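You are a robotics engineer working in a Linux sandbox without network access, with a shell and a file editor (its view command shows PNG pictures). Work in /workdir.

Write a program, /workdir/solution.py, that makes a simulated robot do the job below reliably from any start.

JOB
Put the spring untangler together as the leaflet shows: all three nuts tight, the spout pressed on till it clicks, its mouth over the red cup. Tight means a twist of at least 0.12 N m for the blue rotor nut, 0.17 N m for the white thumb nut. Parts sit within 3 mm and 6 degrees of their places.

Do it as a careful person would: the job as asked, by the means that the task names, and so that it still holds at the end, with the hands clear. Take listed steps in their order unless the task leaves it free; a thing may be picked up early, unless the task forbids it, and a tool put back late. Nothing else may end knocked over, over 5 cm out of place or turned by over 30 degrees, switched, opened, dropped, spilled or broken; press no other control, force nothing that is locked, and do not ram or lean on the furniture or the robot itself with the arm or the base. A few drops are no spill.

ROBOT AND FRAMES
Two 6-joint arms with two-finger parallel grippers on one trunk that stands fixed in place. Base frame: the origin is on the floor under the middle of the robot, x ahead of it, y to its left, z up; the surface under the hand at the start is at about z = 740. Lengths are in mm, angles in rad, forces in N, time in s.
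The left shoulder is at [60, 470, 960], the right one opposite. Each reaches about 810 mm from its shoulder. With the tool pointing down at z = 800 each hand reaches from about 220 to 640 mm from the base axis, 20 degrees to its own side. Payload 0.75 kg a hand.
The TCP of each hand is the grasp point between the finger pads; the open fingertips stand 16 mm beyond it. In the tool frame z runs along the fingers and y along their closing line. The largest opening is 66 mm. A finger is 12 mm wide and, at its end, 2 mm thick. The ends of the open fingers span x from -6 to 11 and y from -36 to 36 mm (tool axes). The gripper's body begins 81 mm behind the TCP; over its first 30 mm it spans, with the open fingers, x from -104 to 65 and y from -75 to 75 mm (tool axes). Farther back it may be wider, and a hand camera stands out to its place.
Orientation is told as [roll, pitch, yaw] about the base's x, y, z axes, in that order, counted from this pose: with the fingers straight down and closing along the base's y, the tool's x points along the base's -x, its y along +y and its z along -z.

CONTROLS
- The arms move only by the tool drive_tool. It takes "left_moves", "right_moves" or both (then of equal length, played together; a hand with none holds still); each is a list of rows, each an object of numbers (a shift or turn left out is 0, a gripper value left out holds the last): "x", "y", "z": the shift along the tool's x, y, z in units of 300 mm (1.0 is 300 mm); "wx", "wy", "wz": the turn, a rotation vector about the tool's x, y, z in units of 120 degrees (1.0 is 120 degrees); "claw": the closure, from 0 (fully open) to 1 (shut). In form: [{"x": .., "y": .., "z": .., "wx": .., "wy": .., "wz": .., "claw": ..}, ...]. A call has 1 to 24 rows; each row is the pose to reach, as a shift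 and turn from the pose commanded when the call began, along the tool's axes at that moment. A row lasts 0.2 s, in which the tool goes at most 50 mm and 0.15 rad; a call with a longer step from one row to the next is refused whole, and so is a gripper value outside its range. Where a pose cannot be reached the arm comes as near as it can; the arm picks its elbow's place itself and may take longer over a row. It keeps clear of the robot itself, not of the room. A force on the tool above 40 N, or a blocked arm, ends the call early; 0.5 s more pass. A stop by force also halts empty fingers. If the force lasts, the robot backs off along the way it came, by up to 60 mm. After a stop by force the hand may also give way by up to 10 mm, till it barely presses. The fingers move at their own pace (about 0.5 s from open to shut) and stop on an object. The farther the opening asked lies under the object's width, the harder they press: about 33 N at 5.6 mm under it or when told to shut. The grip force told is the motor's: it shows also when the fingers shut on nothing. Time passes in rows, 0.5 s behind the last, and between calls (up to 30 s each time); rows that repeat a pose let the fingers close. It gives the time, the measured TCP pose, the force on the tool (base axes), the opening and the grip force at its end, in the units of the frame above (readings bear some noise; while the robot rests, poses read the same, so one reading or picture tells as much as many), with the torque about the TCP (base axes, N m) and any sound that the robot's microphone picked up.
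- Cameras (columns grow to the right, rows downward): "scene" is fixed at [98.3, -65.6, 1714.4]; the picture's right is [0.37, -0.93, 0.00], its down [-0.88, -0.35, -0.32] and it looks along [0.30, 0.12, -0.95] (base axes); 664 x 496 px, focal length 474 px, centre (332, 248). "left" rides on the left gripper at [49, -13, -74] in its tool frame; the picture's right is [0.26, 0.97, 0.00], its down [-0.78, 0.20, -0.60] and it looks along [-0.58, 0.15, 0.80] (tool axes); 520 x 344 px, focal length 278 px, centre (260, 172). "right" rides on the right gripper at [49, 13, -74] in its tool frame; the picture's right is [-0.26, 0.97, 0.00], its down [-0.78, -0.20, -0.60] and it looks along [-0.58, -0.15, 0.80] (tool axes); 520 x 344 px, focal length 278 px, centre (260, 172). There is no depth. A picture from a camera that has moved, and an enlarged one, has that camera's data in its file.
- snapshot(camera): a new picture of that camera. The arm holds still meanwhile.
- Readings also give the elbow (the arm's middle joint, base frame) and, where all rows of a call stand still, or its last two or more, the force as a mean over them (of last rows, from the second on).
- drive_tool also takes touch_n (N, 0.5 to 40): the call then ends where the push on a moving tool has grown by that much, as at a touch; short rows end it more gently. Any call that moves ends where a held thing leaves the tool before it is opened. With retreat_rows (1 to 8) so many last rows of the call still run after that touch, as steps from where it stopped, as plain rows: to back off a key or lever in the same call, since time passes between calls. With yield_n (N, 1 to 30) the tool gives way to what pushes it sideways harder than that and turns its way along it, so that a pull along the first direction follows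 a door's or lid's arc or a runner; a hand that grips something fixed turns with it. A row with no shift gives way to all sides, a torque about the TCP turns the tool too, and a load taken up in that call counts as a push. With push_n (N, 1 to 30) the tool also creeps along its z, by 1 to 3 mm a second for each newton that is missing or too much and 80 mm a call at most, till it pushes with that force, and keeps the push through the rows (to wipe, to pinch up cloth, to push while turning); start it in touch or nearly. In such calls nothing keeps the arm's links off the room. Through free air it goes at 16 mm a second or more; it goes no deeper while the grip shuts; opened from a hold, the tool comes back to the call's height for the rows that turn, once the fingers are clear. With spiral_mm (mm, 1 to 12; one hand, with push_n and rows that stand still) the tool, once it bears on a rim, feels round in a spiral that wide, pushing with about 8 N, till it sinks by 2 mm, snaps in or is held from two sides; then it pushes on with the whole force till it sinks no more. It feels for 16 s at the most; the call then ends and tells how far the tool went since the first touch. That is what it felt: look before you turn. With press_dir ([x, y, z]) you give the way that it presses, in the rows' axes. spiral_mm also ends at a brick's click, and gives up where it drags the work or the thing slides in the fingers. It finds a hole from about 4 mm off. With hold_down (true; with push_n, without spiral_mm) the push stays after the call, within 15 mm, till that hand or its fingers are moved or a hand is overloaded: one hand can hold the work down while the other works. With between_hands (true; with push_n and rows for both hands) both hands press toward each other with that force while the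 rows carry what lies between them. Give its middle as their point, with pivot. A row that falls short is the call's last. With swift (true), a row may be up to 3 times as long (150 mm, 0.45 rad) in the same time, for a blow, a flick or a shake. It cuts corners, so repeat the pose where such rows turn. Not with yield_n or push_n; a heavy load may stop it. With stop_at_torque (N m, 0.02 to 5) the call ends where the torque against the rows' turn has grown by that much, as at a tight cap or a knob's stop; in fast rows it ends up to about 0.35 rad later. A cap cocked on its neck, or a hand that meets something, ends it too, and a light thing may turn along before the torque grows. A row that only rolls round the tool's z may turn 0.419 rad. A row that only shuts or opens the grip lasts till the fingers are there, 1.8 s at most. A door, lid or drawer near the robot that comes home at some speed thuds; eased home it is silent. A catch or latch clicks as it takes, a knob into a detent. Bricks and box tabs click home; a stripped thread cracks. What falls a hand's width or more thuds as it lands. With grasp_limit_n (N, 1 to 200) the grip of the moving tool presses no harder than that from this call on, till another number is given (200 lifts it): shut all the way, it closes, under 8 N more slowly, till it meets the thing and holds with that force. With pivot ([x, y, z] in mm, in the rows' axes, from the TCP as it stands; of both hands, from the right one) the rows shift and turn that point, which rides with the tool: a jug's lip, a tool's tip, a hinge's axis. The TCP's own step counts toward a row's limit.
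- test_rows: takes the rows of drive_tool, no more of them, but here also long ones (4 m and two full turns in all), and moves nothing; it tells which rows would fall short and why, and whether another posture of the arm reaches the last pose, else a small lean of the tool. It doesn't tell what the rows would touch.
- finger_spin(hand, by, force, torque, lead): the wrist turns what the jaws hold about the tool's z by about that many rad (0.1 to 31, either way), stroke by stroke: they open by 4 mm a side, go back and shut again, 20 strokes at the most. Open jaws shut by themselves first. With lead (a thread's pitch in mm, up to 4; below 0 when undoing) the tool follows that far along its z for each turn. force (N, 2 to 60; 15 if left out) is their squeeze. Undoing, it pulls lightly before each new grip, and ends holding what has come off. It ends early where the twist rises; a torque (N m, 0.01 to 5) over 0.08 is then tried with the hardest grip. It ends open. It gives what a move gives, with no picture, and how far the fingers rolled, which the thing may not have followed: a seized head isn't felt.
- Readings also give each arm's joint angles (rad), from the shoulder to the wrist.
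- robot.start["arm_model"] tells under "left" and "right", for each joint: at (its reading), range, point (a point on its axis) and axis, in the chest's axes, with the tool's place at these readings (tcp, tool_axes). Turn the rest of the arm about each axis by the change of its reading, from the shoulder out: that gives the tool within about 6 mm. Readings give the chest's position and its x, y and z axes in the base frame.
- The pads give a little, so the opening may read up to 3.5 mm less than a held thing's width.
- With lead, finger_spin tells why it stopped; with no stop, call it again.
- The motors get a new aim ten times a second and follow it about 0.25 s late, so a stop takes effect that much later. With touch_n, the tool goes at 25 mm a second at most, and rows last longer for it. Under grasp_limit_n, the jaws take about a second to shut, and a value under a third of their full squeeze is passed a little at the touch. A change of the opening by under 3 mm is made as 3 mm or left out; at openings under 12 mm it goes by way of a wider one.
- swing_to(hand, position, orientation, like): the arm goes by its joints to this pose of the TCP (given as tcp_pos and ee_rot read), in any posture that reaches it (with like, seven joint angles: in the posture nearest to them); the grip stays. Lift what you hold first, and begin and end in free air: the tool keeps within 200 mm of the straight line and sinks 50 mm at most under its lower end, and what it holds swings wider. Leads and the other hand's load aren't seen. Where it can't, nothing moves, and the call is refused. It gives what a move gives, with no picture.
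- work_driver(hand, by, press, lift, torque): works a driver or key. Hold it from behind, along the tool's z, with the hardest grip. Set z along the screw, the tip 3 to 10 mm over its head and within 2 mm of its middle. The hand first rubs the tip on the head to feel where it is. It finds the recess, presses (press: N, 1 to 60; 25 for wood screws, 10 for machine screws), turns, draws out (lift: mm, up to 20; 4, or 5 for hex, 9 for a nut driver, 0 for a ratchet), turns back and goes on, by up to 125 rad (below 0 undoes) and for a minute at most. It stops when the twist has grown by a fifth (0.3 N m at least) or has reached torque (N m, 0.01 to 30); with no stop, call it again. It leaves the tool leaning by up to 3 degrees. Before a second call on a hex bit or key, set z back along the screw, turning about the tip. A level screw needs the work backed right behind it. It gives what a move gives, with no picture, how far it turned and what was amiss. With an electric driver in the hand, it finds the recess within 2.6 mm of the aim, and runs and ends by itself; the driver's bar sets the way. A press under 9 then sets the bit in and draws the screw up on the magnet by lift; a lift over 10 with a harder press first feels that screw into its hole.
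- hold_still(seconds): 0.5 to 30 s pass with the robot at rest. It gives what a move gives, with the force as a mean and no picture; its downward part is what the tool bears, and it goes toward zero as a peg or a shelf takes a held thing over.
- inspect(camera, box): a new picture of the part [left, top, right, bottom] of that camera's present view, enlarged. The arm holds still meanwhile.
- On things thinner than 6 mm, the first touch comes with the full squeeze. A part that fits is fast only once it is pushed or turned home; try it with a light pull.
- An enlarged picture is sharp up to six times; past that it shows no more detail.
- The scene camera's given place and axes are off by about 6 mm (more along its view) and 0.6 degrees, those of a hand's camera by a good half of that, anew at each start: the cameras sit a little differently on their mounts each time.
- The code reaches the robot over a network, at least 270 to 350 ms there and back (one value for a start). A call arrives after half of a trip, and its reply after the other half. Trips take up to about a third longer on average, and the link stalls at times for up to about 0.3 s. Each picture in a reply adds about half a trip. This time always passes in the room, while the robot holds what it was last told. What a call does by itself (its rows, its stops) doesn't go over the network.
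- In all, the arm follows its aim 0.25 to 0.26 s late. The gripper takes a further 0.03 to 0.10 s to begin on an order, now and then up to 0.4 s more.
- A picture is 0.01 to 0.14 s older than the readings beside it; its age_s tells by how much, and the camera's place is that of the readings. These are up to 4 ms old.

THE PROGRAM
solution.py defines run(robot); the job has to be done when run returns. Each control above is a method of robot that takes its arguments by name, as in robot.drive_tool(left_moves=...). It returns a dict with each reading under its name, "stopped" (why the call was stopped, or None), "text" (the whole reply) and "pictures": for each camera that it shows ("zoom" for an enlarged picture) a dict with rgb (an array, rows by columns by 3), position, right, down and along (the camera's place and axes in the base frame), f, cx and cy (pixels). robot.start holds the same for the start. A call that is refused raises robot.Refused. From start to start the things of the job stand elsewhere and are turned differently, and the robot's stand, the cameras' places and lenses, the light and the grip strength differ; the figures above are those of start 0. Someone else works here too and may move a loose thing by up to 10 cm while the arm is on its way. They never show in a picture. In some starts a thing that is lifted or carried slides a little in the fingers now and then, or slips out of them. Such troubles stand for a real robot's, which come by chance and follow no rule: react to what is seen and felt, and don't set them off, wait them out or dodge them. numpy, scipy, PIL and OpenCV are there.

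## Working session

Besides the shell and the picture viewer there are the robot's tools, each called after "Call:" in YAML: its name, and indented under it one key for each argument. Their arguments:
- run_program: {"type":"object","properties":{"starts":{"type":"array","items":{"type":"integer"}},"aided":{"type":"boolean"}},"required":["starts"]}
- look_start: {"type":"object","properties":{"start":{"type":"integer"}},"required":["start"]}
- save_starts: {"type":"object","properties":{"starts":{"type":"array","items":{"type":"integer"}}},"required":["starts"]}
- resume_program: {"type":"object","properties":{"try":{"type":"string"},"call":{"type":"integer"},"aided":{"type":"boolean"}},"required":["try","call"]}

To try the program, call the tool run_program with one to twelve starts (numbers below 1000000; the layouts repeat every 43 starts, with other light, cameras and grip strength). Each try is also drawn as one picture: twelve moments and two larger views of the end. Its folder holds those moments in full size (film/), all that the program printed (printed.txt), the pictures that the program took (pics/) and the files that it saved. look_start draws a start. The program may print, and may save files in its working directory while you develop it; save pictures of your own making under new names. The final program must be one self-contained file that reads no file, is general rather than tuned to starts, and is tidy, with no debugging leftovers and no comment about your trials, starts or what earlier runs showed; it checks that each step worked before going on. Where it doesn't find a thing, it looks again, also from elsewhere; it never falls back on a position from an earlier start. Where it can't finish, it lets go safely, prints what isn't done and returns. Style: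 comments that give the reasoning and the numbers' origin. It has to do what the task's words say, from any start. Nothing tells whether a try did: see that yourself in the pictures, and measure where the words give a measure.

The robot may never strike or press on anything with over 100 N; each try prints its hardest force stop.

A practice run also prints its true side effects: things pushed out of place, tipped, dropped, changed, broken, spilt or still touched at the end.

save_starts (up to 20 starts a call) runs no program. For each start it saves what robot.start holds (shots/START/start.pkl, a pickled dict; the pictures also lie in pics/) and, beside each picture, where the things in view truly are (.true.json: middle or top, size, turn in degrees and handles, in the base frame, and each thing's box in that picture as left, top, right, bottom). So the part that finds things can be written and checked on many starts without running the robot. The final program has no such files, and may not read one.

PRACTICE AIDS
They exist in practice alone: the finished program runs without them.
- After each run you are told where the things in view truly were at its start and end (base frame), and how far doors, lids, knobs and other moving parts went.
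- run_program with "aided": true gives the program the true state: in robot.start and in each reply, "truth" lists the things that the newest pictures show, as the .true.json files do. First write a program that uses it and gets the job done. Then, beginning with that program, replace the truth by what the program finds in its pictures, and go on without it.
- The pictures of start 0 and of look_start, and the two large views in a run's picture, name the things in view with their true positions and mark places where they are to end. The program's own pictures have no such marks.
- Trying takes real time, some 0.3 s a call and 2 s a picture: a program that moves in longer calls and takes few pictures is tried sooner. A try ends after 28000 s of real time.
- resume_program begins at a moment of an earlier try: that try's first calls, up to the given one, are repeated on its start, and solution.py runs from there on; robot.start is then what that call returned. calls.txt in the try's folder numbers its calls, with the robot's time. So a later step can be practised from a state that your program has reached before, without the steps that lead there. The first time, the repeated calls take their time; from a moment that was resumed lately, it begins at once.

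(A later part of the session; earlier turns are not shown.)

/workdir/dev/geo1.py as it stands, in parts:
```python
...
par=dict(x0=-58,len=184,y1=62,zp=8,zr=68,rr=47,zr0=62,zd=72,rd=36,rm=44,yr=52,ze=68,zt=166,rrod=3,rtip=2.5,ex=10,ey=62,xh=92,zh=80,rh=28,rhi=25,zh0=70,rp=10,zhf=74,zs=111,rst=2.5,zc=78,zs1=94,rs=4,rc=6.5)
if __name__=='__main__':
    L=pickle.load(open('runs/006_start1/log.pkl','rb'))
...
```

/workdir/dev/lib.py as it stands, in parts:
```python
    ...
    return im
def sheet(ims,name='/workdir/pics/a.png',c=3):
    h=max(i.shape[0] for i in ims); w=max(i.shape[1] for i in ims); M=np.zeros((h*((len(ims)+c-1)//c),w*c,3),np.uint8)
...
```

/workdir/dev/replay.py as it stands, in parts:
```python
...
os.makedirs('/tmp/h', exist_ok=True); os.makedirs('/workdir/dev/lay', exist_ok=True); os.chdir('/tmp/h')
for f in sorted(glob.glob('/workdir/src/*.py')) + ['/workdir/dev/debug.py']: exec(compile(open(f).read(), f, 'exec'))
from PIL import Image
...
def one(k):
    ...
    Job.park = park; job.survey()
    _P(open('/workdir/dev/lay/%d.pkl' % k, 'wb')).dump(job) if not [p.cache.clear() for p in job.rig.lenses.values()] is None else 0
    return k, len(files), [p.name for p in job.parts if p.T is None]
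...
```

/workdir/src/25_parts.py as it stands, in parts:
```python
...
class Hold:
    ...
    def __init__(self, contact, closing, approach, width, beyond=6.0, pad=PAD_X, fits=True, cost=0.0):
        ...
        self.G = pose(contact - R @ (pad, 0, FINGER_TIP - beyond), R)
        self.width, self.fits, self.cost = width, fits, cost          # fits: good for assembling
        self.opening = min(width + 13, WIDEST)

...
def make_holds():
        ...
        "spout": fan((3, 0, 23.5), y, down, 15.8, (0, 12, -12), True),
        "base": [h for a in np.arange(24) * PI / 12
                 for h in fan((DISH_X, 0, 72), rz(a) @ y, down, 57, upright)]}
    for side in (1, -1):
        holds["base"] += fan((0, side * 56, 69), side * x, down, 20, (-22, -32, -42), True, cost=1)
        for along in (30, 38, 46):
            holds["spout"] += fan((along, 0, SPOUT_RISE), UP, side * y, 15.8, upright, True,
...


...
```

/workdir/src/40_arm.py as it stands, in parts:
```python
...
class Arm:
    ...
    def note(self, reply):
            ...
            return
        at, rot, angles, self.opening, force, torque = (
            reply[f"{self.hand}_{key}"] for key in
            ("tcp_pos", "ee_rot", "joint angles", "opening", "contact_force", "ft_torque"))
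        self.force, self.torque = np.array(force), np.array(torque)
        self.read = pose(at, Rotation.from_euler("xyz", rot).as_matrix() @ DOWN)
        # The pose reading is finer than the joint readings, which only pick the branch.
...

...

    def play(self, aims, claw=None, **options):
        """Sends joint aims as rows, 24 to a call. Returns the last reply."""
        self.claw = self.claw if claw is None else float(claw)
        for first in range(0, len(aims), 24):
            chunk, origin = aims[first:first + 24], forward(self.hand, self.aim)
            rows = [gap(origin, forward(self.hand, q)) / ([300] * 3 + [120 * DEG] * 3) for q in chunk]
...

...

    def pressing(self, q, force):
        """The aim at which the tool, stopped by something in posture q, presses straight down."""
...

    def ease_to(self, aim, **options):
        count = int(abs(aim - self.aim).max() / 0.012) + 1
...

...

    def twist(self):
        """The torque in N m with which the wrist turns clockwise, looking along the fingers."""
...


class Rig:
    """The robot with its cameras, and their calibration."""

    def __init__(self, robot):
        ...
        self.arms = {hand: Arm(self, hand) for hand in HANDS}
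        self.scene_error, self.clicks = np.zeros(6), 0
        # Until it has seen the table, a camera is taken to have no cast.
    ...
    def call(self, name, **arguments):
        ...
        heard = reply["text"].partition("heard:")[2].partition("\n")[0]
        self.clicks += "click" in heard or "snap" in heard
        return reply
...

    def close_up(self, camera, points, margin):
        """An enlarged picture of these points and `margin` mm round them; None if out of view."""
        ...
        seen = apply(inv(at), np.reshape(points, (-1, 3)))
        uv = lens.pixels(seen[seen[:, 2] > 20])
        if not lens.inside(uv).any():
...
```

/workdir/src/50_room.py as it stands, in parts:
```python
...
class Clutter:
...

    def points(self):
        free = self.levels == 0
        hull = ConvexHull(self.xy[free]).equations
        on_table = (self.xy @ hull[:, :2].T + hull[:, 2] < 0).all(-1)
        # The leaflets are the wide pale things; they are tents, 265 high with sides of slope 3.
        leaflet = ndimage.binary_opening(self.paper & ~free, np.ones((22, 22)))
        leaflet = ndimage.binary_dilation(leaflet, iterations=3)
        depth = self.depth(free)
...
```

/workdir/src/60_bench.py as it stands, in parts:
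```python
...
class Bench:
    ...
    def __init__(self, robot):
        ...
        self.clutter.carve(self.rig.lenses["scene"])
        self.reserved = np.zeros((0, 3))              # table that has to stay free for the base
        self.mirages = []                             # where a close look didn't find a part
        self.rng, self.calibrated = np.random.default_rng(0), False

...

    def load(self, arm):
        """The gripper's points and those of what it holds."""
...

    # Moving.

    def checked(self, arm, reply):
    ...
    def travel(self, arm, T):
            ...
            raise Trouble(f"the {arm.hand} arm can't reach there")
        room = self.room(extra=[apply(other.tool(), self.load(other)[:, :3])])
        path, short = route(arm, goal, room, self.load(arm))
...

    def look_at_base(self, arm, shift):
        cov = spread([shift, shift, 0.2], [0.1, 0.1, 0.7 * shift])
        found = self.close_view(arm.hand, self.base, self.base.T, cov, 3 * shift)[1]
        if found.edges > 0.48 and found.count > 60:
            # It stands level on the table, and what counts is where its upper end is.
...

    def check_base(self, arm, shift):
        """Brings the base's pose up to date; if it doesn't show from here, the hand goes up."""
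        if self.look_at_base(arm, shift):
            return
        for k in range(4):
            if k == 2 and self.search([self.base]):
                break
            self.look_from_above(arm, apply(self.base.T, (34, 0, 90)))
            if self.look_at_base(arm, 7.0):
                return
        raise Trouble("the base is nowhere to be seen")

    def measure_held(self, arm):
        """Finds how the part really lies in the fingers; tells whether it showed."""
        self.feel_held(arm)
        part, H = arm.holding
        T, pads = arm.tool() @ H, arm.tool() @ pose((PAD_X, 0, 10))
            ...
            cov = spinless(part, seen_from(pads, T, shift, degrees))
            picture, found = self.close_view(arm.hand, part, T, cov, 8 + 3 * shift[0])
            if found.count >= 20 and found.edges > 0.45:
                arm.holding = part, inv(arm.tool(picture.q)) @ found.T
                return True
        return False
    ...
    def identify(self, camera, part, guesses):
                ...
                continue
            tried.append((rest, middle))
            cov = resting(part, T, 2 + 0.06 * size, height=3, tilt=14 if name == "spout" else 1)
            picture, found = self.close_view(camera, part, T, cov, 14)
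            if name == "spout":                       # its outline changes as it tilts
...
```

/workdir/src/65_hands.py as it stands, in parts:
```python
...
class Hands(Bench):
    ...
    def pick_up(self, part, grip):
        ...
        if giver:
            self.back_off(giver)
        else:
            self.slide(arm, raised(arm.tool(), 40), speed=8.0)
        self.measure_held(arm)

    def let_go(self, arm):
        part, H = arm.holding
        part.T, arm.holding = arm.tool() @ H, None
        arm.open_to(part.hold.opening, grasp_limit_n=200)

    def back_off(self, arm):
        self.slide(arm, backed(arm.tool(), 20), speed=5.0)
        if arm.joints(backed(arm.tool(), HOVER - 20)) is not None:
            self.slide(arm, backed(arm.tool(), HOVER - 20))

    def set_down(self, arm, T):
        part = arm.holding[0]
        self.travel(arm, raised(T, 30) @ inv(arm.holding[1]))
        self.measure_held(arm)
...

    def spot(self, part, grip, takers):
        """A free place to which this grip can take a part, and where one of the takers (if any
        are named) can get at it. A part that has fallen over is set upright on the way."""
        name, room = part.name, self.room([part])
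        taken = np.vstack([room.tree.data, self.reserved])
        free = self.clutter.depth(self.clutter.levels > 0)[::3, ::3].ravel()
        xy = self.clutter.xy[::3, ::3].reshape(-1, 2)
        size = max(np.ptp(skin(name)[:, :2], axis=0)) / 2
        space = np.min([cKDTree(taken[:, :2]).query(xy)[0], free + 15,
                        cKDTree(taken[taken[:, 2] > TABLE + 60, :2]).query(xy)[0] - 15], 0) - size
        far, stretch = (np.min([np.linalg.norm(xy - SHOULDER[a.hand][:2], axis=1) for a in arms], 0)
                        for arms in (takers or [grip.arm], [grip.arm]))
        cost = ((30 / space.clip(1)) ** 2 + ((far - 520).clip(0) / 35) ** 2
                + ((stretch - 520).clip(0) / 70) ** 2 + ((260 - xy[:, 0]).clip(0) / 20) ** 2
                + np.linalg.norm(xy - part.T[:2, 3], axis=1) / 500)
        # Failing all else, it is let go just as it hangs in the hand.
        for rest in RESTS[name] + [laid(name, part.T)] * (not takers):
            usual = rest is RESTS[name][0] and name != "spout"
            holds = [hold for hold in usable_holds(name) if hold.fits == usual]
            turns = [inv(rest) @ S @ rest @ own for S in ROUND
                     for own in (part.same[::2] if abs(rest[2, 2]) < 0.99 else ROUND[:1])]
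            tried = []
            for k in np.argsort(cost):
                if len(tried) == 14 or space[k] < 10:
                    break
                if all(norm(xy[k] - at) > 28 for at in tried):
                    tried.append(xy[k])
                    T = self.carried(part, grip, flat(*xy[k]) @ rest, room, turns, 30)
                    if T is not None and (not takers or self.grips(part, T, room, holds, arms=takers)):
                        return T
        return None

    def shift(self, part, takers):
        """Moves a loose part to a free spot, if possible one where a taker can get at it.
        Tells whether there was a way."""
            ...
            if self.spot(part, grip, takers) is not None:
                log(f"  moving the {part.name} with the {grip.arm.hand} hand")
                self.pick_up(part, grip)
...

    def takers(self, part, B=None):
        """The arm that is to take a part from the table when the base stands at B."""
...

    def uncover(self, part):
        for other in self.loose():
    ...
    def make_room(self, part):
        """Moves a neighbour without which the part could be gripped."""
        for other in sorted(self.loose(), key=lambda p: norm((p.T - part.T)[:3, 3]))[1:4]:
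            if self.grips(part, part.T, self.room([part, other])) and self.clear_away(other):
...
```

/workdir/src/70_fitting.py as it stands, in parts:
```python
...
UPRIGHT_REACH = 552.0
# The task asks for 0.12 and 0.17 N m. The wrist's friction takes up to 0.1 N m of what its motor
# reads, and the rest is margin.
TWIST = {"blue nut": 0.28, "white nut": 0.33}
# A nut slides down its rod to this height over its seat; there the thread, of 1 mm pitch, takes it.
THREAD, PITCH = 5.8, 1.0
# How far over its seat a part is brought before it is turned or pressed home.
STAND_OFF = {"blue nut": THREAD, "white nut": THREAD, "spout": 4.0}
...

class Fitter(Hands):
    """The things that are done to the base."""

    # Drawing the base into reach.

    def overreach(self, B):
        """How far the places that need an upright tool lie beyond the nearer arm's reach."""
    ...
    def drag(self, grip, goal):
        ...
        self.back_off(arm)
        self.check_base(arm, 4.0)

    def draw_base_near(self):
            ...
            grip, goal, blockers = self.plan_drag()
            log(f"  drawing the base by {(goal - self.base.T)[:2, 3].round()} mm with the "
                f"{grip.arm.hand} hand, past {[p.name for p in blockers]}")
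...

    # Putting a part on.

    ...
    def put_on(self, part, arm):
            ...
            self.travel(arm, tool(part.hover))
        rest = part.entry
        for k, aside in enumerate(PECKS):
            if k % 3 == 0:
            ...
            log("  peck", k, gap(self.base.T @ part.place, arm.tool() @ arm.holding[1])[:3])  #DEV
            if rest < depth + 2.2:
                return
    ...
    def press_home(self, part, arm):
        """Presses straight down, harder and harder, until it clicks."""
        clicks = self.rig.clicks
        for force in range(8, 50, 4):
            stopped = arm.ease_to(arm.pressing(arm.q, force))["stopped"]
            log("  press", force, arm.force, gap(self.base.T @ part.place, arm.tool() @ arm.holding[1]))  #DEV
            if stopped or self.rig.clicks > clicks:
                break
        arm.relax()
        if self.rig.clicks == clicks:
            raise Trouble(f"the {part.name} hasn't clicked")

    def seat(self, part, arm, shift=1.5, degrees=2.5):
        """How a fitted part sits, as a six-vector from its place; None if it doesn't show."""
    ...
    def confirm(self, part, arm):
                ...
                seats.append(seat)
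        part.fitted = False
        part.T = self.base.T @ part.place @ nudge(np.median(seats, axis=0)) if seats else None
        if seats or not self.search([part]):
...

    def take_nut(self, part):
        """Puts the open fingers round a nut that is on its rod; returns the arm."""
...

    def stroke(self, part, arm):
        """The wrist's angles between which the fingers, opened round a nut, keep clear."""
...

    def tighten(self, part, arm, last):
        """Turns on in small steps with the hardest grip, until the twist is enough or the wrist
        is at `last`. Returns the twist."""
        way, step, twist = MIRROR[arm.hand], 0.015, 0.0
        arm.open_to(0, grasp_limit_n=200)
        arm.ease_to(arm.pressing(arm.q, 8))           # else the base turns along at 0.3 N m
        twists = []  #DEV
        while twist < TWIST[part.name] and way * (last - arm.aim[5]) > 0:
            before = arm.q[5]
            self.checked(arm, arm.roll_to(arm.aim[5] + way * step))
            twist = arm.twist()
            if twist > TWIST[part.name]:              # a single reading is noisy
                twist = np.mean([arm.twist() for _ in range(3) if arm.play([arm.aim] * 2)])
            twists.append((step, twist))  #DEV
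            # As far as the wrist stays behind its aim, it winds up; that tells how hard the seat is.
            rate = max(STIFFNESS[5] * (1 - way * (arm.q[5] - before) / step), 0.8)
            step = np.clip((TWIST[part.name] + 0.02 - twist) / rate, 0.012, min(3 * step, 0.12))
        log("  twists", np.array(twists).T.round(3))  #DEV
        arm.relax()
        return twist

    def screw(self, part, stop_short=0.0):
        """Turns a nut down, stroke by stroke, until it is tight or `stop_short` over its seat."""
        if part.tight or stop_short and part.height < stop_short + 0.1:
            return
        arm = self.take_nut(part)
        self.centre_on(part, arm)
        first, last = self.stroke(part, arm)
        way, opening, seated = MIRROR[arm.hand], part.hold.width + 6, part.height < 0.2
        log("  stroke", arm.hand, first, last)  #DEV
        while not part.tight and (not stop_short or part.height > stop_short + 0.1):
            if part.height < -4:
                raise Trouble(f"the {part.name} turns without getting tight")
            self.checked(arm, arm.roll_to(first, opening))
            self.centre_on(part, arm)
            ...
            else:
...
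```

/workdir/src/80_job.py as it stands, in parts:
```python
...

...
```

```bash
cd /workdir && cat > /tmp/ed.py <<'E'
def sub(f, a, b):
    s = open('/workdir/src/' + f).read(); assert s.count(a) == 1, (f, a, s.count(a)); open('/workdir/src/' + f, 'w').write(s.replace(a, b))
def between(f, a, b, new):
    s = open('/workdir/src/' + f).read(); assert s.count(a) == 1, (f, a); i = s.index(a); j = s.index(b, i + 1) if b else len(s)
    open('/workdir/src/' + f, 'w').write(s[:i] + new + s[j:])
E
cp /tmp/ed.py dev/ed.py; python3 - <<'E'
exec(open('/workdir/dev/ed.py').read())
# ---- holds
sub('25_parts.py', '''        "base": [h for a in np.arange(24) * PI / 12
                 for h in fan((DISH_X, 0, 72), rz(a) @ y, down, 57, upright)]}
    for side in (1, -1):
        holds["base"] += fan((0, side * 56, 69), side * x, down, 20, (-22, -32, -42), True, cost=1)
''', '''        "base": []}
    for a in np.arange(24) * PI / 12:                 # round things, which let the base swivel
        holds["base"] += fan((DISH_X, 0, 72), rz(a) @ y, down, 57, upright)
        holds["base"] += fan((0, 0, 90), rz(a) @ y, down, 7.8, upright, cost=2)
    for side in (1, -1):
''')
sub('25_parts.py', '''        self.width, self.fits, self.cost = width, fits, cost          # fits: good for assembling
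''', '''        self.contact, self.width, self.cost = contact, width, cost
        self.fits = fits                              # whether the part can be assembled so
''')
# ---- clutter
sub('50_room.py', '''    def points(self):
        free = self.levels == 0
        hull = ConvexHull(self.xy[free]).equations
        on_table = (self.xy @ hull[:, :2].T + hull[:, 2] < 0).all(-1)
        # The leaflets are the wide pale things; they are tents, 265 high with sides of slope 3.
        leaflet = ndimage.binary_opening(self.paper & ~free, np.ones((22, 22)))
''', '''    def cells(self, points):
        """Indices into the map."""
        ij = ((points[..., :2] - self.xy[0, 0]) / self.CELL).round().astype(int)
        return tuple(np.moveaxis(ij.clip(0, np.array(self.levels.shape) - 1), -1, 0))

    def space(self, points):
        """A map of how far each spot is from these points and from the table's edge."""
        taken = np.zeros((2, *self.levels.shape), bool)
        taken[0][self.cells(points)] = taken[1][self.cells(points[points[:, 2] > TABLE + 60])] = True
        # The gripper needs more room beside tall things. Cells that were never seen to be free
        # are mostly shadows of things that have a model, so those count for less.
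        return np.min([self.depth(taken[0]), self.depth(taken[1]) - 12,
                       self.depth(self.levels > 0) + 10], axis=0)

    def points(self):
        free = self.levels == 0
        hull = ConvexHull(self.xy[free]).equations
        on_table = (self.xy @ hull[:, :2].T + hull[:, 2] < 0).all(-1)
        # The leaflets are the wide pale things; they are tents, 265 high with sides of slope 3.
        leaflet = ndimage.binary_opening(self.paper & ~free & (free.sum(0) > 10), np.ones((22, 22)))
''')
# ---- arm
between('40_arm.py', '    def pressing(self, q, force):', '    def ease_to', '''    def pushing(self, force):
        """The aim at which the tool, held where it is by something, pushes with this force."""
        torque = force @ jacobian(self.hand, self.q)[:3] / 1000
        return self.q - sag(self.q) + torque / STIFFNESS + STICKING * np.clip(torque, -1, 1)

''')
between('40_arm.py', '    def close_up(self, camera, points, margin):', '        uv = lens.pixels', '''    def camera_pose(self, camera):
        arm = self.arms.get(camera)
        return arm.tool() @ arm.mount() if arm else self.lenses[camera].told @ nudge(self.scene_error)

    def close_up(self, camera, points, margin):
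        """An enlarged picture of these points and `margin` mm round them; None if out of view."""
        lens = self.lenses[camera]
        seen = apply(inv(self.camera_pose(camera)), np.reshape(points, (-1, 3)))
''')
# ---- bench
sub('60_bench.py', '''        self.reserved = np.zeros((0, 3))              # table that has to stay free for the base
''', '''        self.course = []                              # poses that the base is about to go through
''')
sub('60_bench.py', '''    def load(self, arm):''', '''    def site(self):
        """Where the base is going to stand."""
        return self.course[-1] if self.course else self.base.T

    def later_room(self, part):
        """The room as it will be when this part's turn comes."""
        turns = [k for k, p in enumerate(self.parts) if p.name == part.name]
        built = [apply(self.site() @ p.place, skin(p.name)) for p in (self.base, *self.parts[:turns[-1]])]
        return self.room([part, self.base, *self.parts[:turns[0]]], built)

    def load(self, arm):''')
sub('60_bench.py', '''            tried.append((rest, middle))
''', '''            tried.append((rest, middle))
            T = self.grounded(part, T, self.rig.camera_pose(camera)[:3, 3])
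''')
# ---- hands
between('65_hands.py', '    def spot(self, part, grip, takers):', '    def shift(self', '''    def spot(self, part, grip, takers):
        """A free place to which this grip can take a part, and where one of the takers (if any
        are named) can get at it. A part that has fallen over is set upright on the way."""
        name, room, later = part.name, self.room([part]), self.later_room(part)
        space = self.clutter.space(np.vstack([room.tree.data[1:], later.tree.data[1:], *(
            apply(B, skin("base")) for B in self.course)]))
        xy = self.clutter.xy[::2, ::2].reshape(-1, 2)
        far, stretch = (np.min([np.linalg.norm(xy - SHOULDER[a.hand][:2], axis=1) for a in arms], 0)
                        for arms in (takers or [grip.arm], [grip.arm]))
        remote = (((far - 520).clip(0) / 35) ** 2 + ((stretch - 520).clip(0) / 70) ** 2
                  + ((260 - xy[:, 0]).clip(0) / 20) ** 2 + np.linalg.norm(xy - part.T[:2, 3], axis=1) / 500)
        # Failing all else, it is let go just as it hangs in the hand.
        for rest in RESTS[name] + [laid(name, part.T)] * (not takers):
            usual = rest is RESTS[name][0] and name != "spout"
            holds = [hold for hold in usable_holds(name) if hold.fits == usual]
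            spins = part.same[::2] if abs(rest[2, 2]) < 0.99 else ROUND[:1]
            foot = np.unique((apply(rest, skin(name)) / 9).round() * (9, 9, 0), axis=0)
            spare = np.array([space[self.clutter.cells(xy[:, None] + apply(S, foot)[:, :2])].min(1)
                              for S in ROUND]).T
            tried = []
            for k in np.argsort(remote + (24 / spare.max(1).clip(1)) ** 2)[:600]:
                if spare[k].max() < 7 or any(norm(xy[k] - at) < 25 for at in tried):
                    continue
                tried.append(xy[k])
                turns = [inv(rest) @ S @ rest @ spin for S, mm in zip(ROUND, spare[k])
                         for spin in spins if mm >= min(spare[k].max() - 3, 16)]
                T = self.carried(part, grip, flat(*xy[k]) @ rest, room, turns, 30)
                if T is not None and (not takers or self.grips(part, T, later, holds, arms=takers)):
                    return T
                if len(tried) == 16:
                    break
        return None

''')
between('65_hands.py', '    def takers(self, part, B=None):', '    def uncover', '''    def takers(self, part):
        """The arm that is to take a part from the table."""
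        at = apply(self.site(), part.place[:3, 3])
        arm = min(self.arms.values(), key=lambda arm: norm((at - SHOULDER[arm.hand])[:2]))
        return [self.other(arm) if part.name == "spout" else arm]

    def clear_away(self, part):
        return self.shift(part, self.takers(part)) or self.shift(part, [])

''')
sub('65_hands.py', '''        """Moves a neighbour without which the part could be gripped."""
        for other in''', '''        """Moves a neighbour that keeps the hands from a part; tells whether there was one."""
        if self.grips(part, part.T, self.room([part])):
            return False
        for other in''')
# ---- drag
between('70_fitting.py', '    def overreach(self, B):', '    # Putting a part on.', '''    def plan_drag(self, stuck):
        """The grip and the course that disturb the fewest parts, and none that is `stuck`.

        The arms are ten times softer across their reach than along it, so the base is drawn
        roughly toward the shoulder.
        """
        B, loose = self.base.T, [p for p in self.loose() if p not in stuck]
        fixed = self.clutter.space(self.room([self.base, *loose]).tree.data[1:])
        others = [(p, cKDTree(apply(p.T, skin(p.name))[:, :2])) for p in loose]
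        fitted = [apply(B @ A, shape.skin()) for shape, A in self.body(self.base)[1:]]
        grips, plans = self.grips(self.base, B, self.room([self.base], fitted), lift=0), []
        for arm, x in {(grip.arm, grip.hold.contact[0]): 0 for grip in grips}:
            inward = unit((SHOULDER[arm.hand] - apply(B, (x, 0, 0))) * (1, 1, 0))
            for aside, length in product(range(-25, 26, 5), range(20, 300, 10)):
                course, count = [B], length // 35 + 1
                for _ in range(count):
                    course.append(drawn(course[-1], x, rz(aside * DEG) @ inward * length / count))
                rims, over = np.array([apply(A, RIM) for A in course]), overreach(course[-1])
                if not -50 < over < -10 or too_near(fixed[self.clutter.cells(rims)], 14, 14):
                    continue
                blockers = [p for p, tree in others if too_near(tree.query(rims[..., :2])[0], 10, 18)]
                cost = (len(blockers) + length / 120 + over / 50 + (aside / 35) ** 2
                        + abs(yaw_of(inv(B) @ course[-1])))
                plans.append((cost, arm, x, course, blockers))
        itself, best = Room(apply(B, skin("base")), *fitted), (np.inf, None, [], [])
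        for cost, arm, x, course, blockers in sorted(plans, key=lambda plan: plan[0]):
            room = self.room([self.base, *blockers]) if cost < best[0] else None
            for grip in [g for g in grips if g.arm is arm and g.hold.contact[0] == x]:
                if cost + 0.3 * grip.cost >= best[0]:
                    break
                tools = [(pose(apply(A - B, (x, 0, 0))) @ B @ grip.G, A) for A in course[1:]]
                tools.append((backed(tools[-1][0], HOVER), course[-1]))
                worst, cloud = max(strain(arm, T)[0] for T, _ in tools), gripper(grip.hold.opening)
                if cost + 0.3 * max(worst, grip.cost) < best[0] and all(
                        room.clearance(T, cloud) > 6 and itself.clearance(B @ inv(A) @ T, cloud) > 3
                        for T, A in tools):
                    best = cost + 0.3 * max(worst, grip.cost), grip, course, blockers
        if best[1] is None:
            raise Trouble("there is no way to draw the base into reach")
        return best[1:]

    def drag(self, grip):
        """The base weighs more than a hand may lift, but it slides with about 12 N. It is drawn
        along its course a little at a time, for as long as it follows and its way is clear."""
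        arm, x, course = grip.arm, grip.hold.contact[0], self.course
        self.reach_for(self.base, grip)
        self.close(arm, self.base, grip.hold)
        space = self.clutter.space(self.room([self.base]).tree.data[1:])
        start, pin = arm.tool(), apply(self.base.T, (x, 0, 0))
        lead = arm.pushing(12 * unit(apply(course[-1] - course[0], (x, 0, 0)))) - arm.q
        for goal in course[1:]:
            B, shift = self.base.T, (apply(goal, (x, 0, 0)) - pin) * (1, 1, 0)
            rims = [apply(A, RIM) for A in (B, drawn(B, x, apply(goal - B, (x, 0, 0))))]
            q = arm.joints(pose(shift) @ start, arm.q)
            if q is None or goal is not course[1] and too_near(space[self.clutter.cells(np.array(rims))], 0, 0):
                break
            stopped = arm.ease_to(q + lead)["stopped"]
            lead, held = arm.aim - arm.q, pin + (arm.tool() - start)[:3, 3]
            self.base.T = drawn(B, x, held - apply(B, (x, 0, 0)))
            seen = not stopped and self.look_at_base(arm, 4.0)
            log("  drawn", (inv(goal) @ self.base.T)[:2, 3], yaw_of(inv(goal) @ self.base.T) / DEG, held - apply(self.base.T, (x, 0, 0)), arm.force, seen)  #DEV
            if not seen or norm((held - apply(self.base.T, (x, 0, 0)))[:2]) > 6:
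                break
        arm.relax()
        arm.open_to(grip.hold.opening)
        self.back_off(arm)
        self.find_base(arm)

    def hemmed_in(self):
        """The loose parts that no hand could get at once the untangler stands beside them."""
        return [p for p in self.loose() if norm((p.T - self.site())[:2, 3]) < 230
                and not self.grips(p, p.T, self.later_room(p))]

    def draw_base_near(self):
        stuck = []
        for _ in range(10):
            self.course = []
            if overreach(self.base.T) < 0:
                for part in self.hemmed_in():
                    self.clear_away(part)
                return
            grip, self.course, blockers = self.plan_drag(stuck)
            for part in blockers:
                if not (self.clear_away(part) or self.make_room(part) and self.clear_away(part)):
                    stuck.append(part)
                    break
            else:
                for part in self.hemmed_in():
                    self.clear_away(part)
                log(f"  drawing the base by {(self.site() - self.base.T)[:2, 3].round()} mm with "
                    f"the {grip.arm.hand} hand")
                self.drag(grip)
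                stuck = []
        raise Trouble("the base doesn't come into reach")

''')
sub('70_fitting.py', '''

class Fitter(Hands):''', '''RIM = np.vstack([np.linspace((*a, 0), (*b, 0), 20) for a, b in zip(PLATE, np.roll(PLATE, 1, 0))])


def overreach(B):
    """How far the places that need an upright tool lie beyond the nearer arm's reach."""
    places = apply(B, [(0, ROD_Y, 0), (0, -ROD_Y, 0), (SPIGOT_X, 0, 0), (0, 0, 0)])[:, :2]
    far = np.min([np.linalg.norm(places - at[:2], axis=1) for at in SHOULDER.values()], axis=0)
    return far.max() - UPRIGHT_REACH


def drawn(B, x, shift):
    """The base after its point (x, 0) has been drawn by a short shift. It swivels like a trailer:
    its friction centres on x = 17 and resists turning as if it acted 100 mm from there."""
    lever = (x - 17) * B[:3, 0]
    yaw = yaw_of(B) + np.cross(lever, shift)[2] / (lever @ lever + 100 ** 2)
    return flat(*(apply(B, (x, 0, 0)) + shift)[:2], yaw, B[2, 3]) @ pose((-x, 0, 0))


def too_near(distances, passing, final):
    """Whether the plate's rim (a row for each pose) comes nearer than this, and than it is now."""
    now, *later = distances.min(1)
    return min(later) < min(passing, now - 1) or later[-1] < min(final, now - 1)


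class Fitter(Hands):''')
sub('70_fitting.py', 'arm.pressing(arm.q, force)', 'arm.pushing(-force * UP)')
between('60_bench.py', '    def check_base(self, arm, shift):', '    def measure_held', '''    def check_base(self, arm, shift):
        """Brings the base's pose up to date; if it doesn't show from here, the hand goes up."""
        if not self.look_at_base(arm, shift):
            self.find_base(arm)

    def find_base(self, arm):
        """From above all of the base shows, so that a wrong match is told from the right one."""
        for k in range(5):
            if k == 2 and self.search([self.base]):
                break
            self.look_from_above(arm, apply(self.base.T, (34, 0, 90)))
            if self.look_at_base(arm, 9.0, least=0.6):
                return
        raise Trouble("the base is nowhere to be seen")

''')
sub('60_bench.py', 'def look_at_base(self, arm, shift):', 'def look_at_base(self, arm, shift, least=0.48):')
sub('60_bench.py', 'if found.edges > 0.48 and found.count > 60:', 'if found.edges > least and found.count > 60:')
sub('80_job.py', '        self.reserved = np.zeros((0, 3))\n', '        self.course = []\n')
E
grep -h "fit base" runs/025_start{4,5,9}/trace.txt | awk '{print $5, $6, $8}' | sed 's/[fen]//g' | awk '{b=int($3/150); if(b>4)b=4; n[b]++; s[b]+=$2; if(!(b in m)||$2<m[b])m[b]=$2} END{for(b in n) print b*150, n[b], s[b]/n[b], m[b]}' | sort -n; grep -h "fit base" runs/025_start{4,5,9}/trace.txt | awk '$6<"e0.62"' | cut -c1-110 | head -50
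```

```text
0 16 0.610625 0.00
150 19 0.682105 0.58
300 22 0.662727 0.32
450 34 0.666176 0.19
600 148 0.731824 0.17
[197]    fit base left f278 e0.61 p0.94 n462 [-15.05 -24.19  -0.  ] [-0.01  0.01 -4.48] [408.72 142.63 739.85]
[513]    fit base left f446 e0.56 p0.86 n958 [-0.16  0.2   0.05] [0.16 0.01 0.13] [408.59 139.34 740.11] 0.3s
[531]    fit base left f475 e0.61 p1.00 n131 [-0.05 -0.07 -0.17] [ 0.   -0.01  0.02] [408.56 139.03 739.94] 0.
[534]    fit base left f469 e0.59 p1.00 n141 [ 0.4   0.3  -0.05] [0.01 0.01 0.  ] [408.94 139.33 739.9 ] 0.2s
[1019]    fit base left f508 e0.58 p0.97 n316 [-0.12  0.46 -0.21] [0.03 0.02 0.34] [404.15 140.09 739.97] 0.2s
[1037]    fit base left f387 e0.60 p0.26 n225 [-0.32  0.19 -0.02] [0.03 0.03 0.28] [403.85 140.22 739.95] 0.1s
[193]    fit base left f278 e0.31 p0.74 n467 [ 6.14 10.45 -0.14] [0.01 0.   1.92] [423.7  153.38 739.62] 0.2s
[401]    fit base left f385 e0.56 p0.89 n496 [-2.21 -2.84 -0.  ] [ 0.06 -0.08  0.94] [428.33 151.21 739.93] 0.
[434]    fit base left f278 e0.32 p1.00 n310 [-6.32 -3.25 -0.25] [-0.03 -0.1  -1.58] [425.14 157.85 739.78] 0.
[455]    fit base scene f2228 e0.17 p0.33 n914 [-2.09 -0.4  -0.39] [-0.37 -0.4  -2.14] [426.33 163.89 739.77] 
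[280]    fit base left f278 e0.19 p0.36 n517 [1.79 0.28 0.01] [-0.   -0.01  1.54] [487.85 191.67 739.09] 0.1s
[282]    fit base left f481 e0.28 p0.92 n605 [41.86  1.24 -0.08] [  0.    -0.04 -13.5 ] [488.39 151.59 739.01]
[307]    fit base left f278 e0.35 p0.95 n331 [4.67 6.89 0.18] [ 0.   -0.02  1.38] [466.86 233.21 739.41] 0.2s
[415]    fit base left f370 e0.61 p0.97 n648 [ 0.3  -0.14  0.49] [-0.02 -0.08 -0.01] [490.15 218.61 739.75] 0.
[419]    fit base left f421 e0.59 p0.97 n543 [-0.12  0.36  0.12] [-0.08 -0.17 -0.47] [490.61 218.54 739.88] 0.
[420]    fit base left f431 e0.59 p0.97 n541 [ 0.29 -0.08  0.01] [-0.07 -0.15  0.03] [490.62 218.49 739.88] 0.
[543]    fit base left f369 e0.61 p0.93 n570 [ 0.46 -0.42  0.06] [-0.02 -0.08  0.4 ] [490.25 218.53 739.95] 0.
[579]    fit base left f390 e0.56 p0.80 n979 [-0.32 -0.44 -0.14] [0.02 0.02 0.14] [489.58 219.2  739.44] 0.2s
[597]    fit base scene f2149 e0.61 p0.80 n1372 [0.38 0.92 0.37] [ 0.18 -0.2  -0.22] [489.98 218.3  739.81] 0.
[631]    fit base left f541 e0.00 p0.00 n0 [0. 0. 0.] [0. 0. 0.] [489.54 219.2  739.44] 0.0s
[632]    fit base left f496 e0.00 p0.00 n0 [0. 0. 0.] [0. 0. 0.] [489.54 219.2  739.44] 0.0s
[660]    fit base left f537 e0.00 p0.00 n0 [0. 0. 0.] [0. 0. 0.] [489.66 218.97 740.  ] 0.0s
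[716]    fit base left f453 e0.60 p0.97 n259 [0.45 0.   0.69] [ 0.   -0.01  0.02] [490.49 218.87 739.62] 0.1s
[720]    fit base left f473 e0.59 p0.96 n228 [0.04 0.1  0.06] [-0.05 -0.03 -0.11] [490.55 218.79 739.68] 0.1s
[721]    fit base left f490 e0.58 p0.96 n226 [-0.05 -0.02  0.01] [-0.03 -0.03 -0.06] [490.67 218.82 739.69] 0.
[789]    fit base left f368 e0.61 p0.93 n683 [ 1.13 -0.67 -0.15] [-0.09 -0.13  0.19] [489.46 219.09 739.55] 0.
[992]    fit base left f457 e0.60 p0.96 n428 [-0.45  0.08 -0.09] [ 0.05 -0.07 -0.05] [489.12 220.26 739.08] 0.
[995]    fit base left f604 e0.55 p0.93 n696 [ 0.79 -0.4  -0.13] [-0.09 -0.07  0.44] [488.31 220.05 738.94] 0.
[999]    fit base left f458 e0.58 p0.97 n242 [-0.42  0.76  0.5 ] [-0.03 -0.03 -0.32] [489.34 219.87 739.44] 0.
[1000]    fit base left f473 e0.59 p0.97 n240 [ 0.06 -0.2   0.3 ] [-0.02 -0.02  0.  ] [489.22 219.95 739.74] 0
[1114]    fit base left f420 e0.58 p0.59 n1173 [-0.18  0.14  0.31] [ 0.1  -0.14  0.42] [490.49 220.4  738.71] 
[1159]    fit base left f590 e0.54 p0.95 n335 [ 1.52 -0.25  0.35] [ 0.07 -0.1  -0.47] [489.35 219.66 739.06] 0
[1162]    fit base left f551 e0.56 p0.96 n336 [-0.06  0.09  0.25] [ 0.09 -0.06  0.07] [489.47 219.84 739.31] 0
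```

```bash
cd /workdir && python3 - <<'E'
exec(open('/workdir/dev/ed.py').read())
between('60_bench.py', '    def look_at_base(self, arm, shift', '    def check_base', '''    def look_at_base(self, arm, shift):
        """Fits the base to new pictures until it holds still; tells whether it showed."""
        for _ in range(5):
            before, cov = self.base.T, spread([shift, shift, 0.2], [0.1, 0.1, 0.7 * shift])
            found = self.close_view(arm.hand, self.base, before, cov, 3 * shift)[1]
            if found.edges < 0.48 or found.count < 60:
                return False
            # It stands level on the table, and what counts is where its upper end is.
            self.base.T = flat(*apply(found.T, 90 * UP)[:2], yaw_of(found.T), before[2, 3])
            moved = norm(gap(before, self.base.T) * (1, 1, 0, 0, 0, 80))
            if max(shift, moved) < 2:
                break
            shift = max(min(shift, moved / 2), 0.8)
        return True

''')
sub('60_bench.py', 'self.look_at_base(arm, 9.0, least=0.6)', 'self.look_at_base(arm, 9.0)')
sub('60_bench.py', 'def measure_held(self, arm):', 'def measure_held(self, arm, camera=None):')
sub('60_bench.py', '''            picture, found = self.close_view(arm.hand, part, T, cov, 8 + 3 * shift[0])
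            if found.count >= 20 and found.edges > 0.45:
                arm.holding = part, inv(arm.tool(picture.q)) @ found.T
''', '''            picture, found = self.close_view(camera or arm.hand, part, T, cov, 8 + 3 * shift[0])
            if found.count >= 20 and found.edges > 0.45:
                arm.holding = part, inv(arm.tool(None if camera else picture.q)) @ found.T
''')
sub('40_arm.py', 'self.scene_error, self.clicks = np.zeros(6), 0', 'self.scene_error, self.clicked = np.zeros(6), False')
sub('40_arm.py', 'self.clicks += "click" in heard', 'self.clicked |= "click" in heard')
between('40_arm.py', '    def twist(self):', 'class Rig:', '\n')
s = open('src/40_arm.py').read().replace('**options)\n\n\n\nclass Rig', '**options)\n\n\nclass Rig'); open('src/40_arm.py', 'w').write(s)
sub('65_hands.py', '''            self.back_off(giver)
        else:
            self.slide(arm, raised(arm.tool(), 40), speed=8.0)
        self.measure_held(arm)
''', '''            self.back_off(giver)
            self.measure_held(arm, giver.hand)        # its own camera sees it from one end only
        else:
            self.lift(arm, 40)
        self.measure_held(arm)

    def lift(self, arm, height):
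        """Lifts what is held; but if it doesn't follow a light pull, the hand lets go."""
        start, part = arm.tool(), arm.holding[0]
        self.slide(arm, raised(start, 14), speed=5.0)
        if (arm.tool() - start)[2, 3] < 4:
            arm.relax()
            self.let_go(arm)
            part.fitted = norm((part.T - self.base.T @ part.place)[:2, 3]) < 4
            self.back_off(arm)
            raise Trouble(f"the {part.name} is fast where it is")
        self.slide(arm, raised(start, height), speed=8.0)
''')
between('70_fitting.py', '# The task asks for 0.12', '# A nut slides', '''# The task asks for 0.12 and 0.17 N m; the rest is margin for what the wrist's reading is off.
TWIST = {"blue nut": 0.22, "white nut": 0.27}
''')
sub('70_fitting.py', '''# How far over its seat a part''', '''# A nut is spun by its upper half, since the hand sinks a little with the strokes.
SPIN_HEIGHT = 2.5
# How far over its seat a part''')
sub('70_fitting.py', 'if rest < depth + 2.2:', 'if rest < depth + 2.2 or self.rig.clicked:')
sub('70_fitting.py', '''        rest = part.entry
''', '''        rest, self.rig.clicked = part.entry, False
''')
between('70_fitting.py', '        clicks = self.rig.clicks\n', '    def seat', '''        for force in range(8, 50, 4):
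            if self.rig.clicked or arm.ease_to(arm.pushing(-force * UP))["stopped"]:
                break
            log("  press", force, arm.force, gap(self.base.T @ part.place, arm.tool() @ arm.holding[1]))  #DEV
        arm.relax()
        if not self.rig.clicked:
            raise Trouble(f"the {part.name} hasn't clicked")
        part.tight = True

''')
between('70_fitting.py', '        part.fitted = False\n', '    # Nuts.', '''        if part.tight:                                # pulling at it would only lift the base
            if seats:
                self.doubts.add(f"the {part.name} is fast, but looks off its place")
            return
        part.fitted = False
        part.T = self.base.T @ part.place @ nudge(np.median(seats, axis=0)) if seats else None
        if seats or not self.search([part]):
            raise Trouble(f"the {part.name} doesn't sit right")
        part.fitted = True
        self.doubts.add(f"the {part.name} was felt to go on, but doesn't show")

''')
sub('60_bench.py', '''        self.rng, self.calibrated''', '''        self.doubts = set()                           # to be told at the end
        self.rng, self.calibrated''')
between('70_fitting.py', '    def take_nut(self, part):', '    def stroke', '''    def spinning(self, part):
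        """The tool's pose for turning a nut on its rod."""
        return raised(self.base.T @ part.place, max(part.height, 0) + SPIN_HEIGHT) @ part.hold.G

    def take_nut(self, part):
        """Puts the open fingers round a nut that is on its rod; returns the arm."""
        holds = [hold for hold in HOLDS[part.name] if hold.fits]
        grips = self.grips(part, self.base.T @ part.place, self.room([part]), holds)
        if not grips:
            raise Trouble(f"no hand can get to the {part.name}")
        arm, part.hold = grips[0].arm, grips[0].hold.slid(grips[0].G)
        arm.open_to(part.hold.opening, grasp_limit_n=200)
        self.travel(arm, backed(self.spinning(part), HOVER - 12))
        if not self.look_at_base(arm, 2.0):
            self.find_base(arm)
            self.travel(arm, backed(self.spinning(part), HOVER - 12))
        # Counted turns tell its height better than a picture, unless it hasn't followed them.
        seat = self.seat(part, arm, shift=0.5, degrees=0.3)
        if seat is not None and abs(seat[2] - part.height) > 3:
            part.height = float(np.clip(seat[2], 0, THREAD))
        self.slide(arm, backed(self.spinning(part), 18))
        arm.home_in(backed(self.spinning(part), 18), across=2, height=4, degrees=1.5)
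        self.slide(arm, self.spinning(part), speed=5.0)
        arm.relax()
        return arm

    def centre_on(self, part, arm):
        """Sets the wrist's axis on the rod's, as it drifts a little with every stroke."""
        R, before = arm.tool()[:3, :3], arm.aim
        lag = np.clip(arm.q - arm.aim - sag(arm.q), -STICKING, STICKING)
        arm.home_in(pose(self.spinning(part)[:3, 3], turn(np.cross(R[:, 2], -UP)) @ R), (0, 0, 10),
                    across=1.0, height=1.8, degrees=1.5, tries=8)
        if arm.aim is not before:                     # the next stroke will shake the joints loose
            arm.ease_to(arm.q - sag(arm.q) - lag)

''')
between('70_fitting.py', '    def tighten(self', None, '''    def tighten(self, part, arm, last):
        """Turns on slowly with the hardest grip. Tells whether the twist has stopped the wrist
        twice running before it got to `last`."""
        way, stops = MIRROR[arm.hand], 0
        arm.open_to(0, grasp_limit_n=200)
        while stops < 2 and way * (last - arm.q[5]) > 0.15:
            arm.roll_to(arm.q[5])                     # the stop counts from the twist at the start
            before = arm.q[5]
            reply = arm.roll_to(before + way * min(way * (last - before), 0.8), step=0.035,
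                                stop_at_torque=TWIST[part.name])
            stops = stops + 1 if "torque" in (reply["stopped"] or "") else 0
            log("  tighten", round(abs(arm.q[5] - before), 2), stops, arm.opening)  #DEV
            if reply["stopped"] and not stops:
                raise Trouble(f"the {arm.hand} arm was stopped: {reply['stopped']}")
        return stops == 2

    def screw(self, part, stop_short=0.0):
        """Turns a nut down, stroke by stroke, until it is tight or `stop_short` over its seat."""
        if part.tight or stop_short and part.height < stop_short + 0.1:
            return
        arm = self.take_nut(part)
        self.centre_on(part, arm)
        first, last = self.stroke(part, arm)
        way, opening, seated = MIRROR[arm.hand], part.hold.width + 6, False
        log("  stroke", arm.hand, first, last)  #DEV
        while not part.tight and (not stop_short or part.height > stop_short + 0.1):
            if part.height < -4:
                raise Trouble(f"the {part.name} turns without getting tight")
            # The closed fingers follow the nut; if they end up off its place, the base has crept.
            crept = norm((arm.tool() - self.spinning(part))[:2, 3]) > 1.2
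            self.checked(arm, arm.roll_to(first, opening))
            if crept:
                self.look_at_base(arm, 1.0)
            self.centre_on(part, arm)
            if not stop_short and (seated or part.height < 0.3):
                part.tight = self.tighten(part, arm, last)
            else:
                # A light grip slips at about 0.2 N m, so a late stop does the thread no harm.
                angle = min(abs(last - first), (part.height - stop_short) * 2 * PI / PITCH)
                reply = arm.roll_to(first + way * angle, 0, 0.4 if part.height > 1.3 else 0.2,
                                    grasp_limit_n=15, stop_at_torque=0.1)
                seated = bool(reply["stopped"]) and part.height < 2.5
            part.height -= PITCH * max(abs(arm.q[5] - first), 0.6) / (2 * PI)
            log("  turned", round(part.height, 2), seated, crept, arm.opening, (arm.tool() - self.spinning(part))[:3, 3])  #DEV
            if abs(arm.opening - part.hold.width) > 3.5:
                raise Trouble(f"the fingers have lost the {part.name}")
        arm.open_to(opening, grasp_limit_n=200)
        self.back_off(arm)
        if part.tight:
            part.height = 0.0
            self.confirm(part, arm)
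''')
sub('70_fitting.py', '''            self.check_base(arm, 4.0)
            self.travel(arm, tool(part.hover))''', '''            self.find_base(arm)
            self.travel(arm, tool(part.hover))''')
between('80_job.py', '        if self.room().clearance(arm.tool(), self.load(arm)) > 15', '        else:\n            arm.open_to(arm.opening + 8', '''        room, cloud = self.room(extra=[self.outline(self.other(arm))]), self.load(arm)
        if min(room.clearance(arm.tool(), cloud), above_table(arm.tool(), cloud)) > 15:
            return
        arm.relax()
        if arm.holding:
            self.lift(arm, 32)
''')
sub('60_bench.py', '''    # Moving.
''', '''    def outline(self, arm):
        return apply(arm.tool(), self.load(arm)[:, :3])

    # Moving.
''')
sub('60_bench.py', 'room = self.room(extra=[apply(other.tool(), self.load(other)[:, :3])])', 'room = self.room(extra=[self.outline(other)])')
sub('80_job.py', '''    log("Not done: " + "; ".join(title for title, _ in steps) if steps else "All done.")''', '''    for doubt in sorted(job.doubts):
        log("In doubt:", doubt)
    log("Not done: " + "; ".join(title for title, _ in steps) if steps else "All steps are done.")''')
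sub('40_arm.py', '''        at, rot, angles, self.opening, force, torque = (
            reply[f"{self.hand}_{key}"] for key in
            ("tcp_pos", "ee_rot", "joint angles", "opening", "contact_force", "ft_torque"))
        self.force, self.torque = np.array(force), np.array(torque)
''', '''        at, rot, angles, self.opening = (
            reply[f"{self.hand}_{key}"] for key in ("tcp_pos", "ee_rot", "joint angles", "opening"))
        self.force, self.torque = (np.array(reply[self.hand + k]) for k in ("_contact_force", "_ft_torque"))  #DEV
''')
E
grep -h "torque" runs/026_start4/trace.txt | grep -i "stopped" | head -2 | cut -c1-330; grep -n "TWIST" src/*.py
```

```text
[847] drive l 24 [403.1  85.3 909.3] F [-2.9  4.7  0.4] M [ 0.05 -0.16 -0.11] o 23.8 33.4 {'stop_at_torque': 0.1} stopped in row 14 (left hand): the torque grew by the amount asked; the commanded pose is now the measured one
[847]    TEXT stopped in row 14 (left hand): the torque grew by the amount asked; the commanded pose is now the measured one
src/70_fitting.py:8:TWIST = {"blue nut": 0.22, "white nut": 0.27}
src/70_fitting.py:319:                                stop_at_torque=TWIST[part.name])
src/80_job.py:41:            part.fitted, part.height = True, THREAD * (part.name in TWIST)
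```

```bash
cd /workdir && cat > dev/sim.py <<'E'
# sim.py [-v] ids... : kinematic dry run. id = start + 100*variant (variant 0 = the real layout)
import os, sys, json, glob
os.makedirs('/tmp/h', exist_ok=True); os.chdir('/tmp/h')
for f in sorted(glob.glob('/workdir/src/*.py')) + ['/workdir/dev/debug.py']: exec(compile(open(f).read(), f, 'exec'))
V = '-v' in sys.argv; LOG = []
def log(*a):
    LOG.append(' '.join(map(str, a)))
    if V and not LOG[-1].startswith(('  peck', '  seat', '  stroke')): print(LOG[-1], flush=True)
def tr(*a): pass
OK = dict(stopped=None, text='')
def play(self, aims, claw=None, **k):
    self.aim = aims[-1]; self.q = self.aim + sag(self.aim + sag(self.aim))
    if claw is not None: self.opening = WIDEST * (1 - claw)
    return OK
def follow(self, path, *a, **k): self.q = np.array(path[-1]); self.forget_aim(); return OK
def home_in(self, T, *a, **k):
    q = self.joints(T, self.q)
    if q is None: log('  home_in out of range'); return False
    self.q = q; self.forget_aim(); return True
Arm.play, Arm.follow, Arm.home_in = play, follow, home_in
Arm.dip = lambda s, d: s.home_in(raised(s.tool(), -d))
Rig.snapshot = lambda s, c: None
Clutter.carve = lambda s, p: None
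RNG = np.random.default_rng(0)
class Sim(Job):
    def look_at(s, arm, part, shift): pass
    def look_at_base(s, arm, shift): return True
    def measure_held(s, arm, camera=None): return True
    def seat(s, part, *a, **k): return np.r_[0, 0, max(part.height, 0), 0, 0, 0]
    def close(s, arm, part, hold): arm.opening = hold.width
    def lower(s, arm, T): arm.home_in(T)
    def press_home(s, part, arm): part.tight = True
    def review(s): pass
    def search(s, parts): return parts
    def set_down(s, arm, T): Job.set_down(s, arm, pose((*RNG.normal(size=2) * 1.5, 0)) @ T)
    def screw(s, part, stop_short=0.0):
        arm = s.take_nut(part); a, b = s.stroke(part, arm); s.back_off(arm); part.height = stop_short
        if abs(a - b) < 1.2: log('  SHORT STROKE', part.name, abs(a - b))
    def drag(s, grip):
        s.reach_for(s.base, grip); x = grip.hold.contact[0]
        B = s.course[-1] @ pose((x, 0, 0)) @ flat(*RNG.normal(size=2) * 3, RNG.normal() * (0.03 + 0.0006 * x), 0) @ pose((-x, 0, 0))
        grip.arm.home_in(pose(apply(B - s.base.T, (x, 0, 0))) @ grip.arm.tool()); s.base.T = B; s.back_off(grip.arm); s.find_base(grip.arm)
        log('  by the', 'dish' if x else 'shaft')
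def vary(job, rng):
    parts = [job.base] + job.parts; olds = [p.T for p in parts]
    for p in parts: p.T = None
    for p, T in zip(parts, olds):
        space = np.minimum(job.clutter.space(job.room().tree.data[1:]), job.clutter.depth(job.clutter.levels > 0))
        tree = cKDTree(job.room().tree.data[:, :2]); m = middle_of(p.name, T); free = job.clutter.depth(job.clutter.levels > 0)
        for k in range(3000):
            xy = m[:2] + rng.uniform(-1, 1, 2) * (35 if p is job.base else 60 + k / 20)
            if p is not job.base and (rng.random() < 0.15 or 'nut' in p.name): xy = rng.uniform((220, -230), (620, 300))
            A = flat(*xy, rng.uniform(-PI, PI)) @ RESTS[p.name][rng.integers(2) * (p.name == 'spout')]
            P = apply(A, skin(p.name)[::3])
            if xy[0] < 620 and free[job.clutter.cells(P)].min() > 4 and tree.query(P[:, :2])[0].min() > 8 and (p.name != 'base' or True):
                inside = [q for q in parts if q.T is not None and norm((middle_of(q.name, q.T) - middle_of(p.name, A))[:2]) < 42]
                if not inside: break
        p.T = A
def one(i):
    del LOG[:]; t0 = time.time(); DBG['robot'] = None
    job = _U(open('/workdir/dev/lay/%d.pkl' % (i % 100), 'rb')).load(); job.__class__ = Sim
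    job.__dict__.update(course=[], doubts=set(), mirages=[]); job.rig.clicked = False
    if i >= 100: vary(job, np.random.default_rng(i))
    if V: draw_map(job, '/tmp/h/m0.png')
    done = True
    try:
        for k, (title, step) in enumerate(job.steps()[2:]):
            if V: print(title)
            for attempt in range(3):
                try:
                    if attempt: job.recover(afresh=attempt % 2 == 0)
                    step(); break
                except Trouble as t: log('  TROUBLE', t)
            else: done = False; break
            if V and k == 0: draw_map(job, '/tmp/h/m1.png')
    except Exception: done = False; log('  TROUBLE', traceback.format_exc()[-700:])
    if V:
        draw_map(job, '/tmp/h/m2.png'); cv2.imwrite('/workdir/pics/a.png', np.hstack([cv2.resize(cv2.imread('/tmp/h/m%d.png' % k)[:, 100:860], None, fx=.6, fy=.6, interpolation=cv2.INTER_AREA) for k in range(3)]))
    moves = [l.split('moving the ')[1].split(' with')[0].replace('white nut', 'wn').replace('blue nut', 'bn') for l in LOG if 'moving the' in l]
    drags = [l.split('by ')[1].replace(' mm with the', '').replace(' hand', '').replace('.', '') for l in LOG if 'drawing' in l or 'by the' in l]
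    odd = list(dict.fromkeys(l.strip() for l in LOG if 'TROUBLE' in l or 'SHORT' in l or 'range' in l))
    return done, len(moves), '%d %s %.0fs %s | %s %s' % (i, 'ok' if done else 'FAIL', time.time() - t0, ' '.join(drags), ','.join(moves), ' ; '.join(odd))
if __name__ == '__main__':
    from multiprocessing import Pool
    cv2.setNumThreads(1); [usable_holds(n) for n in HOLDS]
    ids = [j for a in sys.argv[1:] if a[0] != '-' for j in (range(int(a.split('-')[0]), int(a.split('-')[1]) + 1) if '-' in a else [int(a)])]
    out = []
    for r in (map(one, ids) if len(ids) == 1 else Pool(2).imap(one, ids)):
        out.append(r)
        if '-q' not in sys.argv or 'TROUBLE' in r[2] or 'SHORT' in r[2]: print(r[2], flush=True)
    print('ok', sum(r[0] for r in out), 'of', len(out), 'moves %.1f' % np.mean([r[1] for r in out]))
E
export OMP_NUM_THREADS=1 OPENBLAS_NUM_THREADS=1; time python3 dev/sim.py 0-9
```

```text
0 FAIL 74s [-62  65] left the shaft | drum,drum,drum,drum,drum,drum,drum,drum,drum,drum,drum,drum,drum,drum,drum,drum,drum,drum,drum,drum,drum,drum TROUBLE the blue nut doesn't get to a hand that can fit it
1 FAIL 143s [-88 133] left the shaft | bn,drum,lid,drum,drum,drum,drum,drum,drum,drum,drum,drum,drum,drum,drum,drum,drum,drum,drum,drum,drum,drum,drum,drum TROUBLE the blue nut doesn't get to a hand that can fit it
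2 ok 51s [-89  81] left the shaft | lid,wn,spout 
3 ok 37s [-83 171] left the shaft | drum,lid,spout,rotor,bn,wn,wn 
4 ok 57s [-73  69] left the shaft | rotor,spout,wn,bn,wn,funnel 
5 ok 54s [-87  49] left the shaft | funnel,wn,wn 
6 ok 35s [-79  92] left the dish | rotor,lid,wn,wn 
7 ok 34s [-106  130] left the dish | rotor,lid,cup 
8 ok 45s [-51  23] left the dish | wn,spout,wn 
9 ok 43s [-73  82] left the shaft | lid,bn,funnel 
ok 8 of 10 moves 7.8
real	4m57.245s
user	9m27.449s
sys	0m2.928s
```

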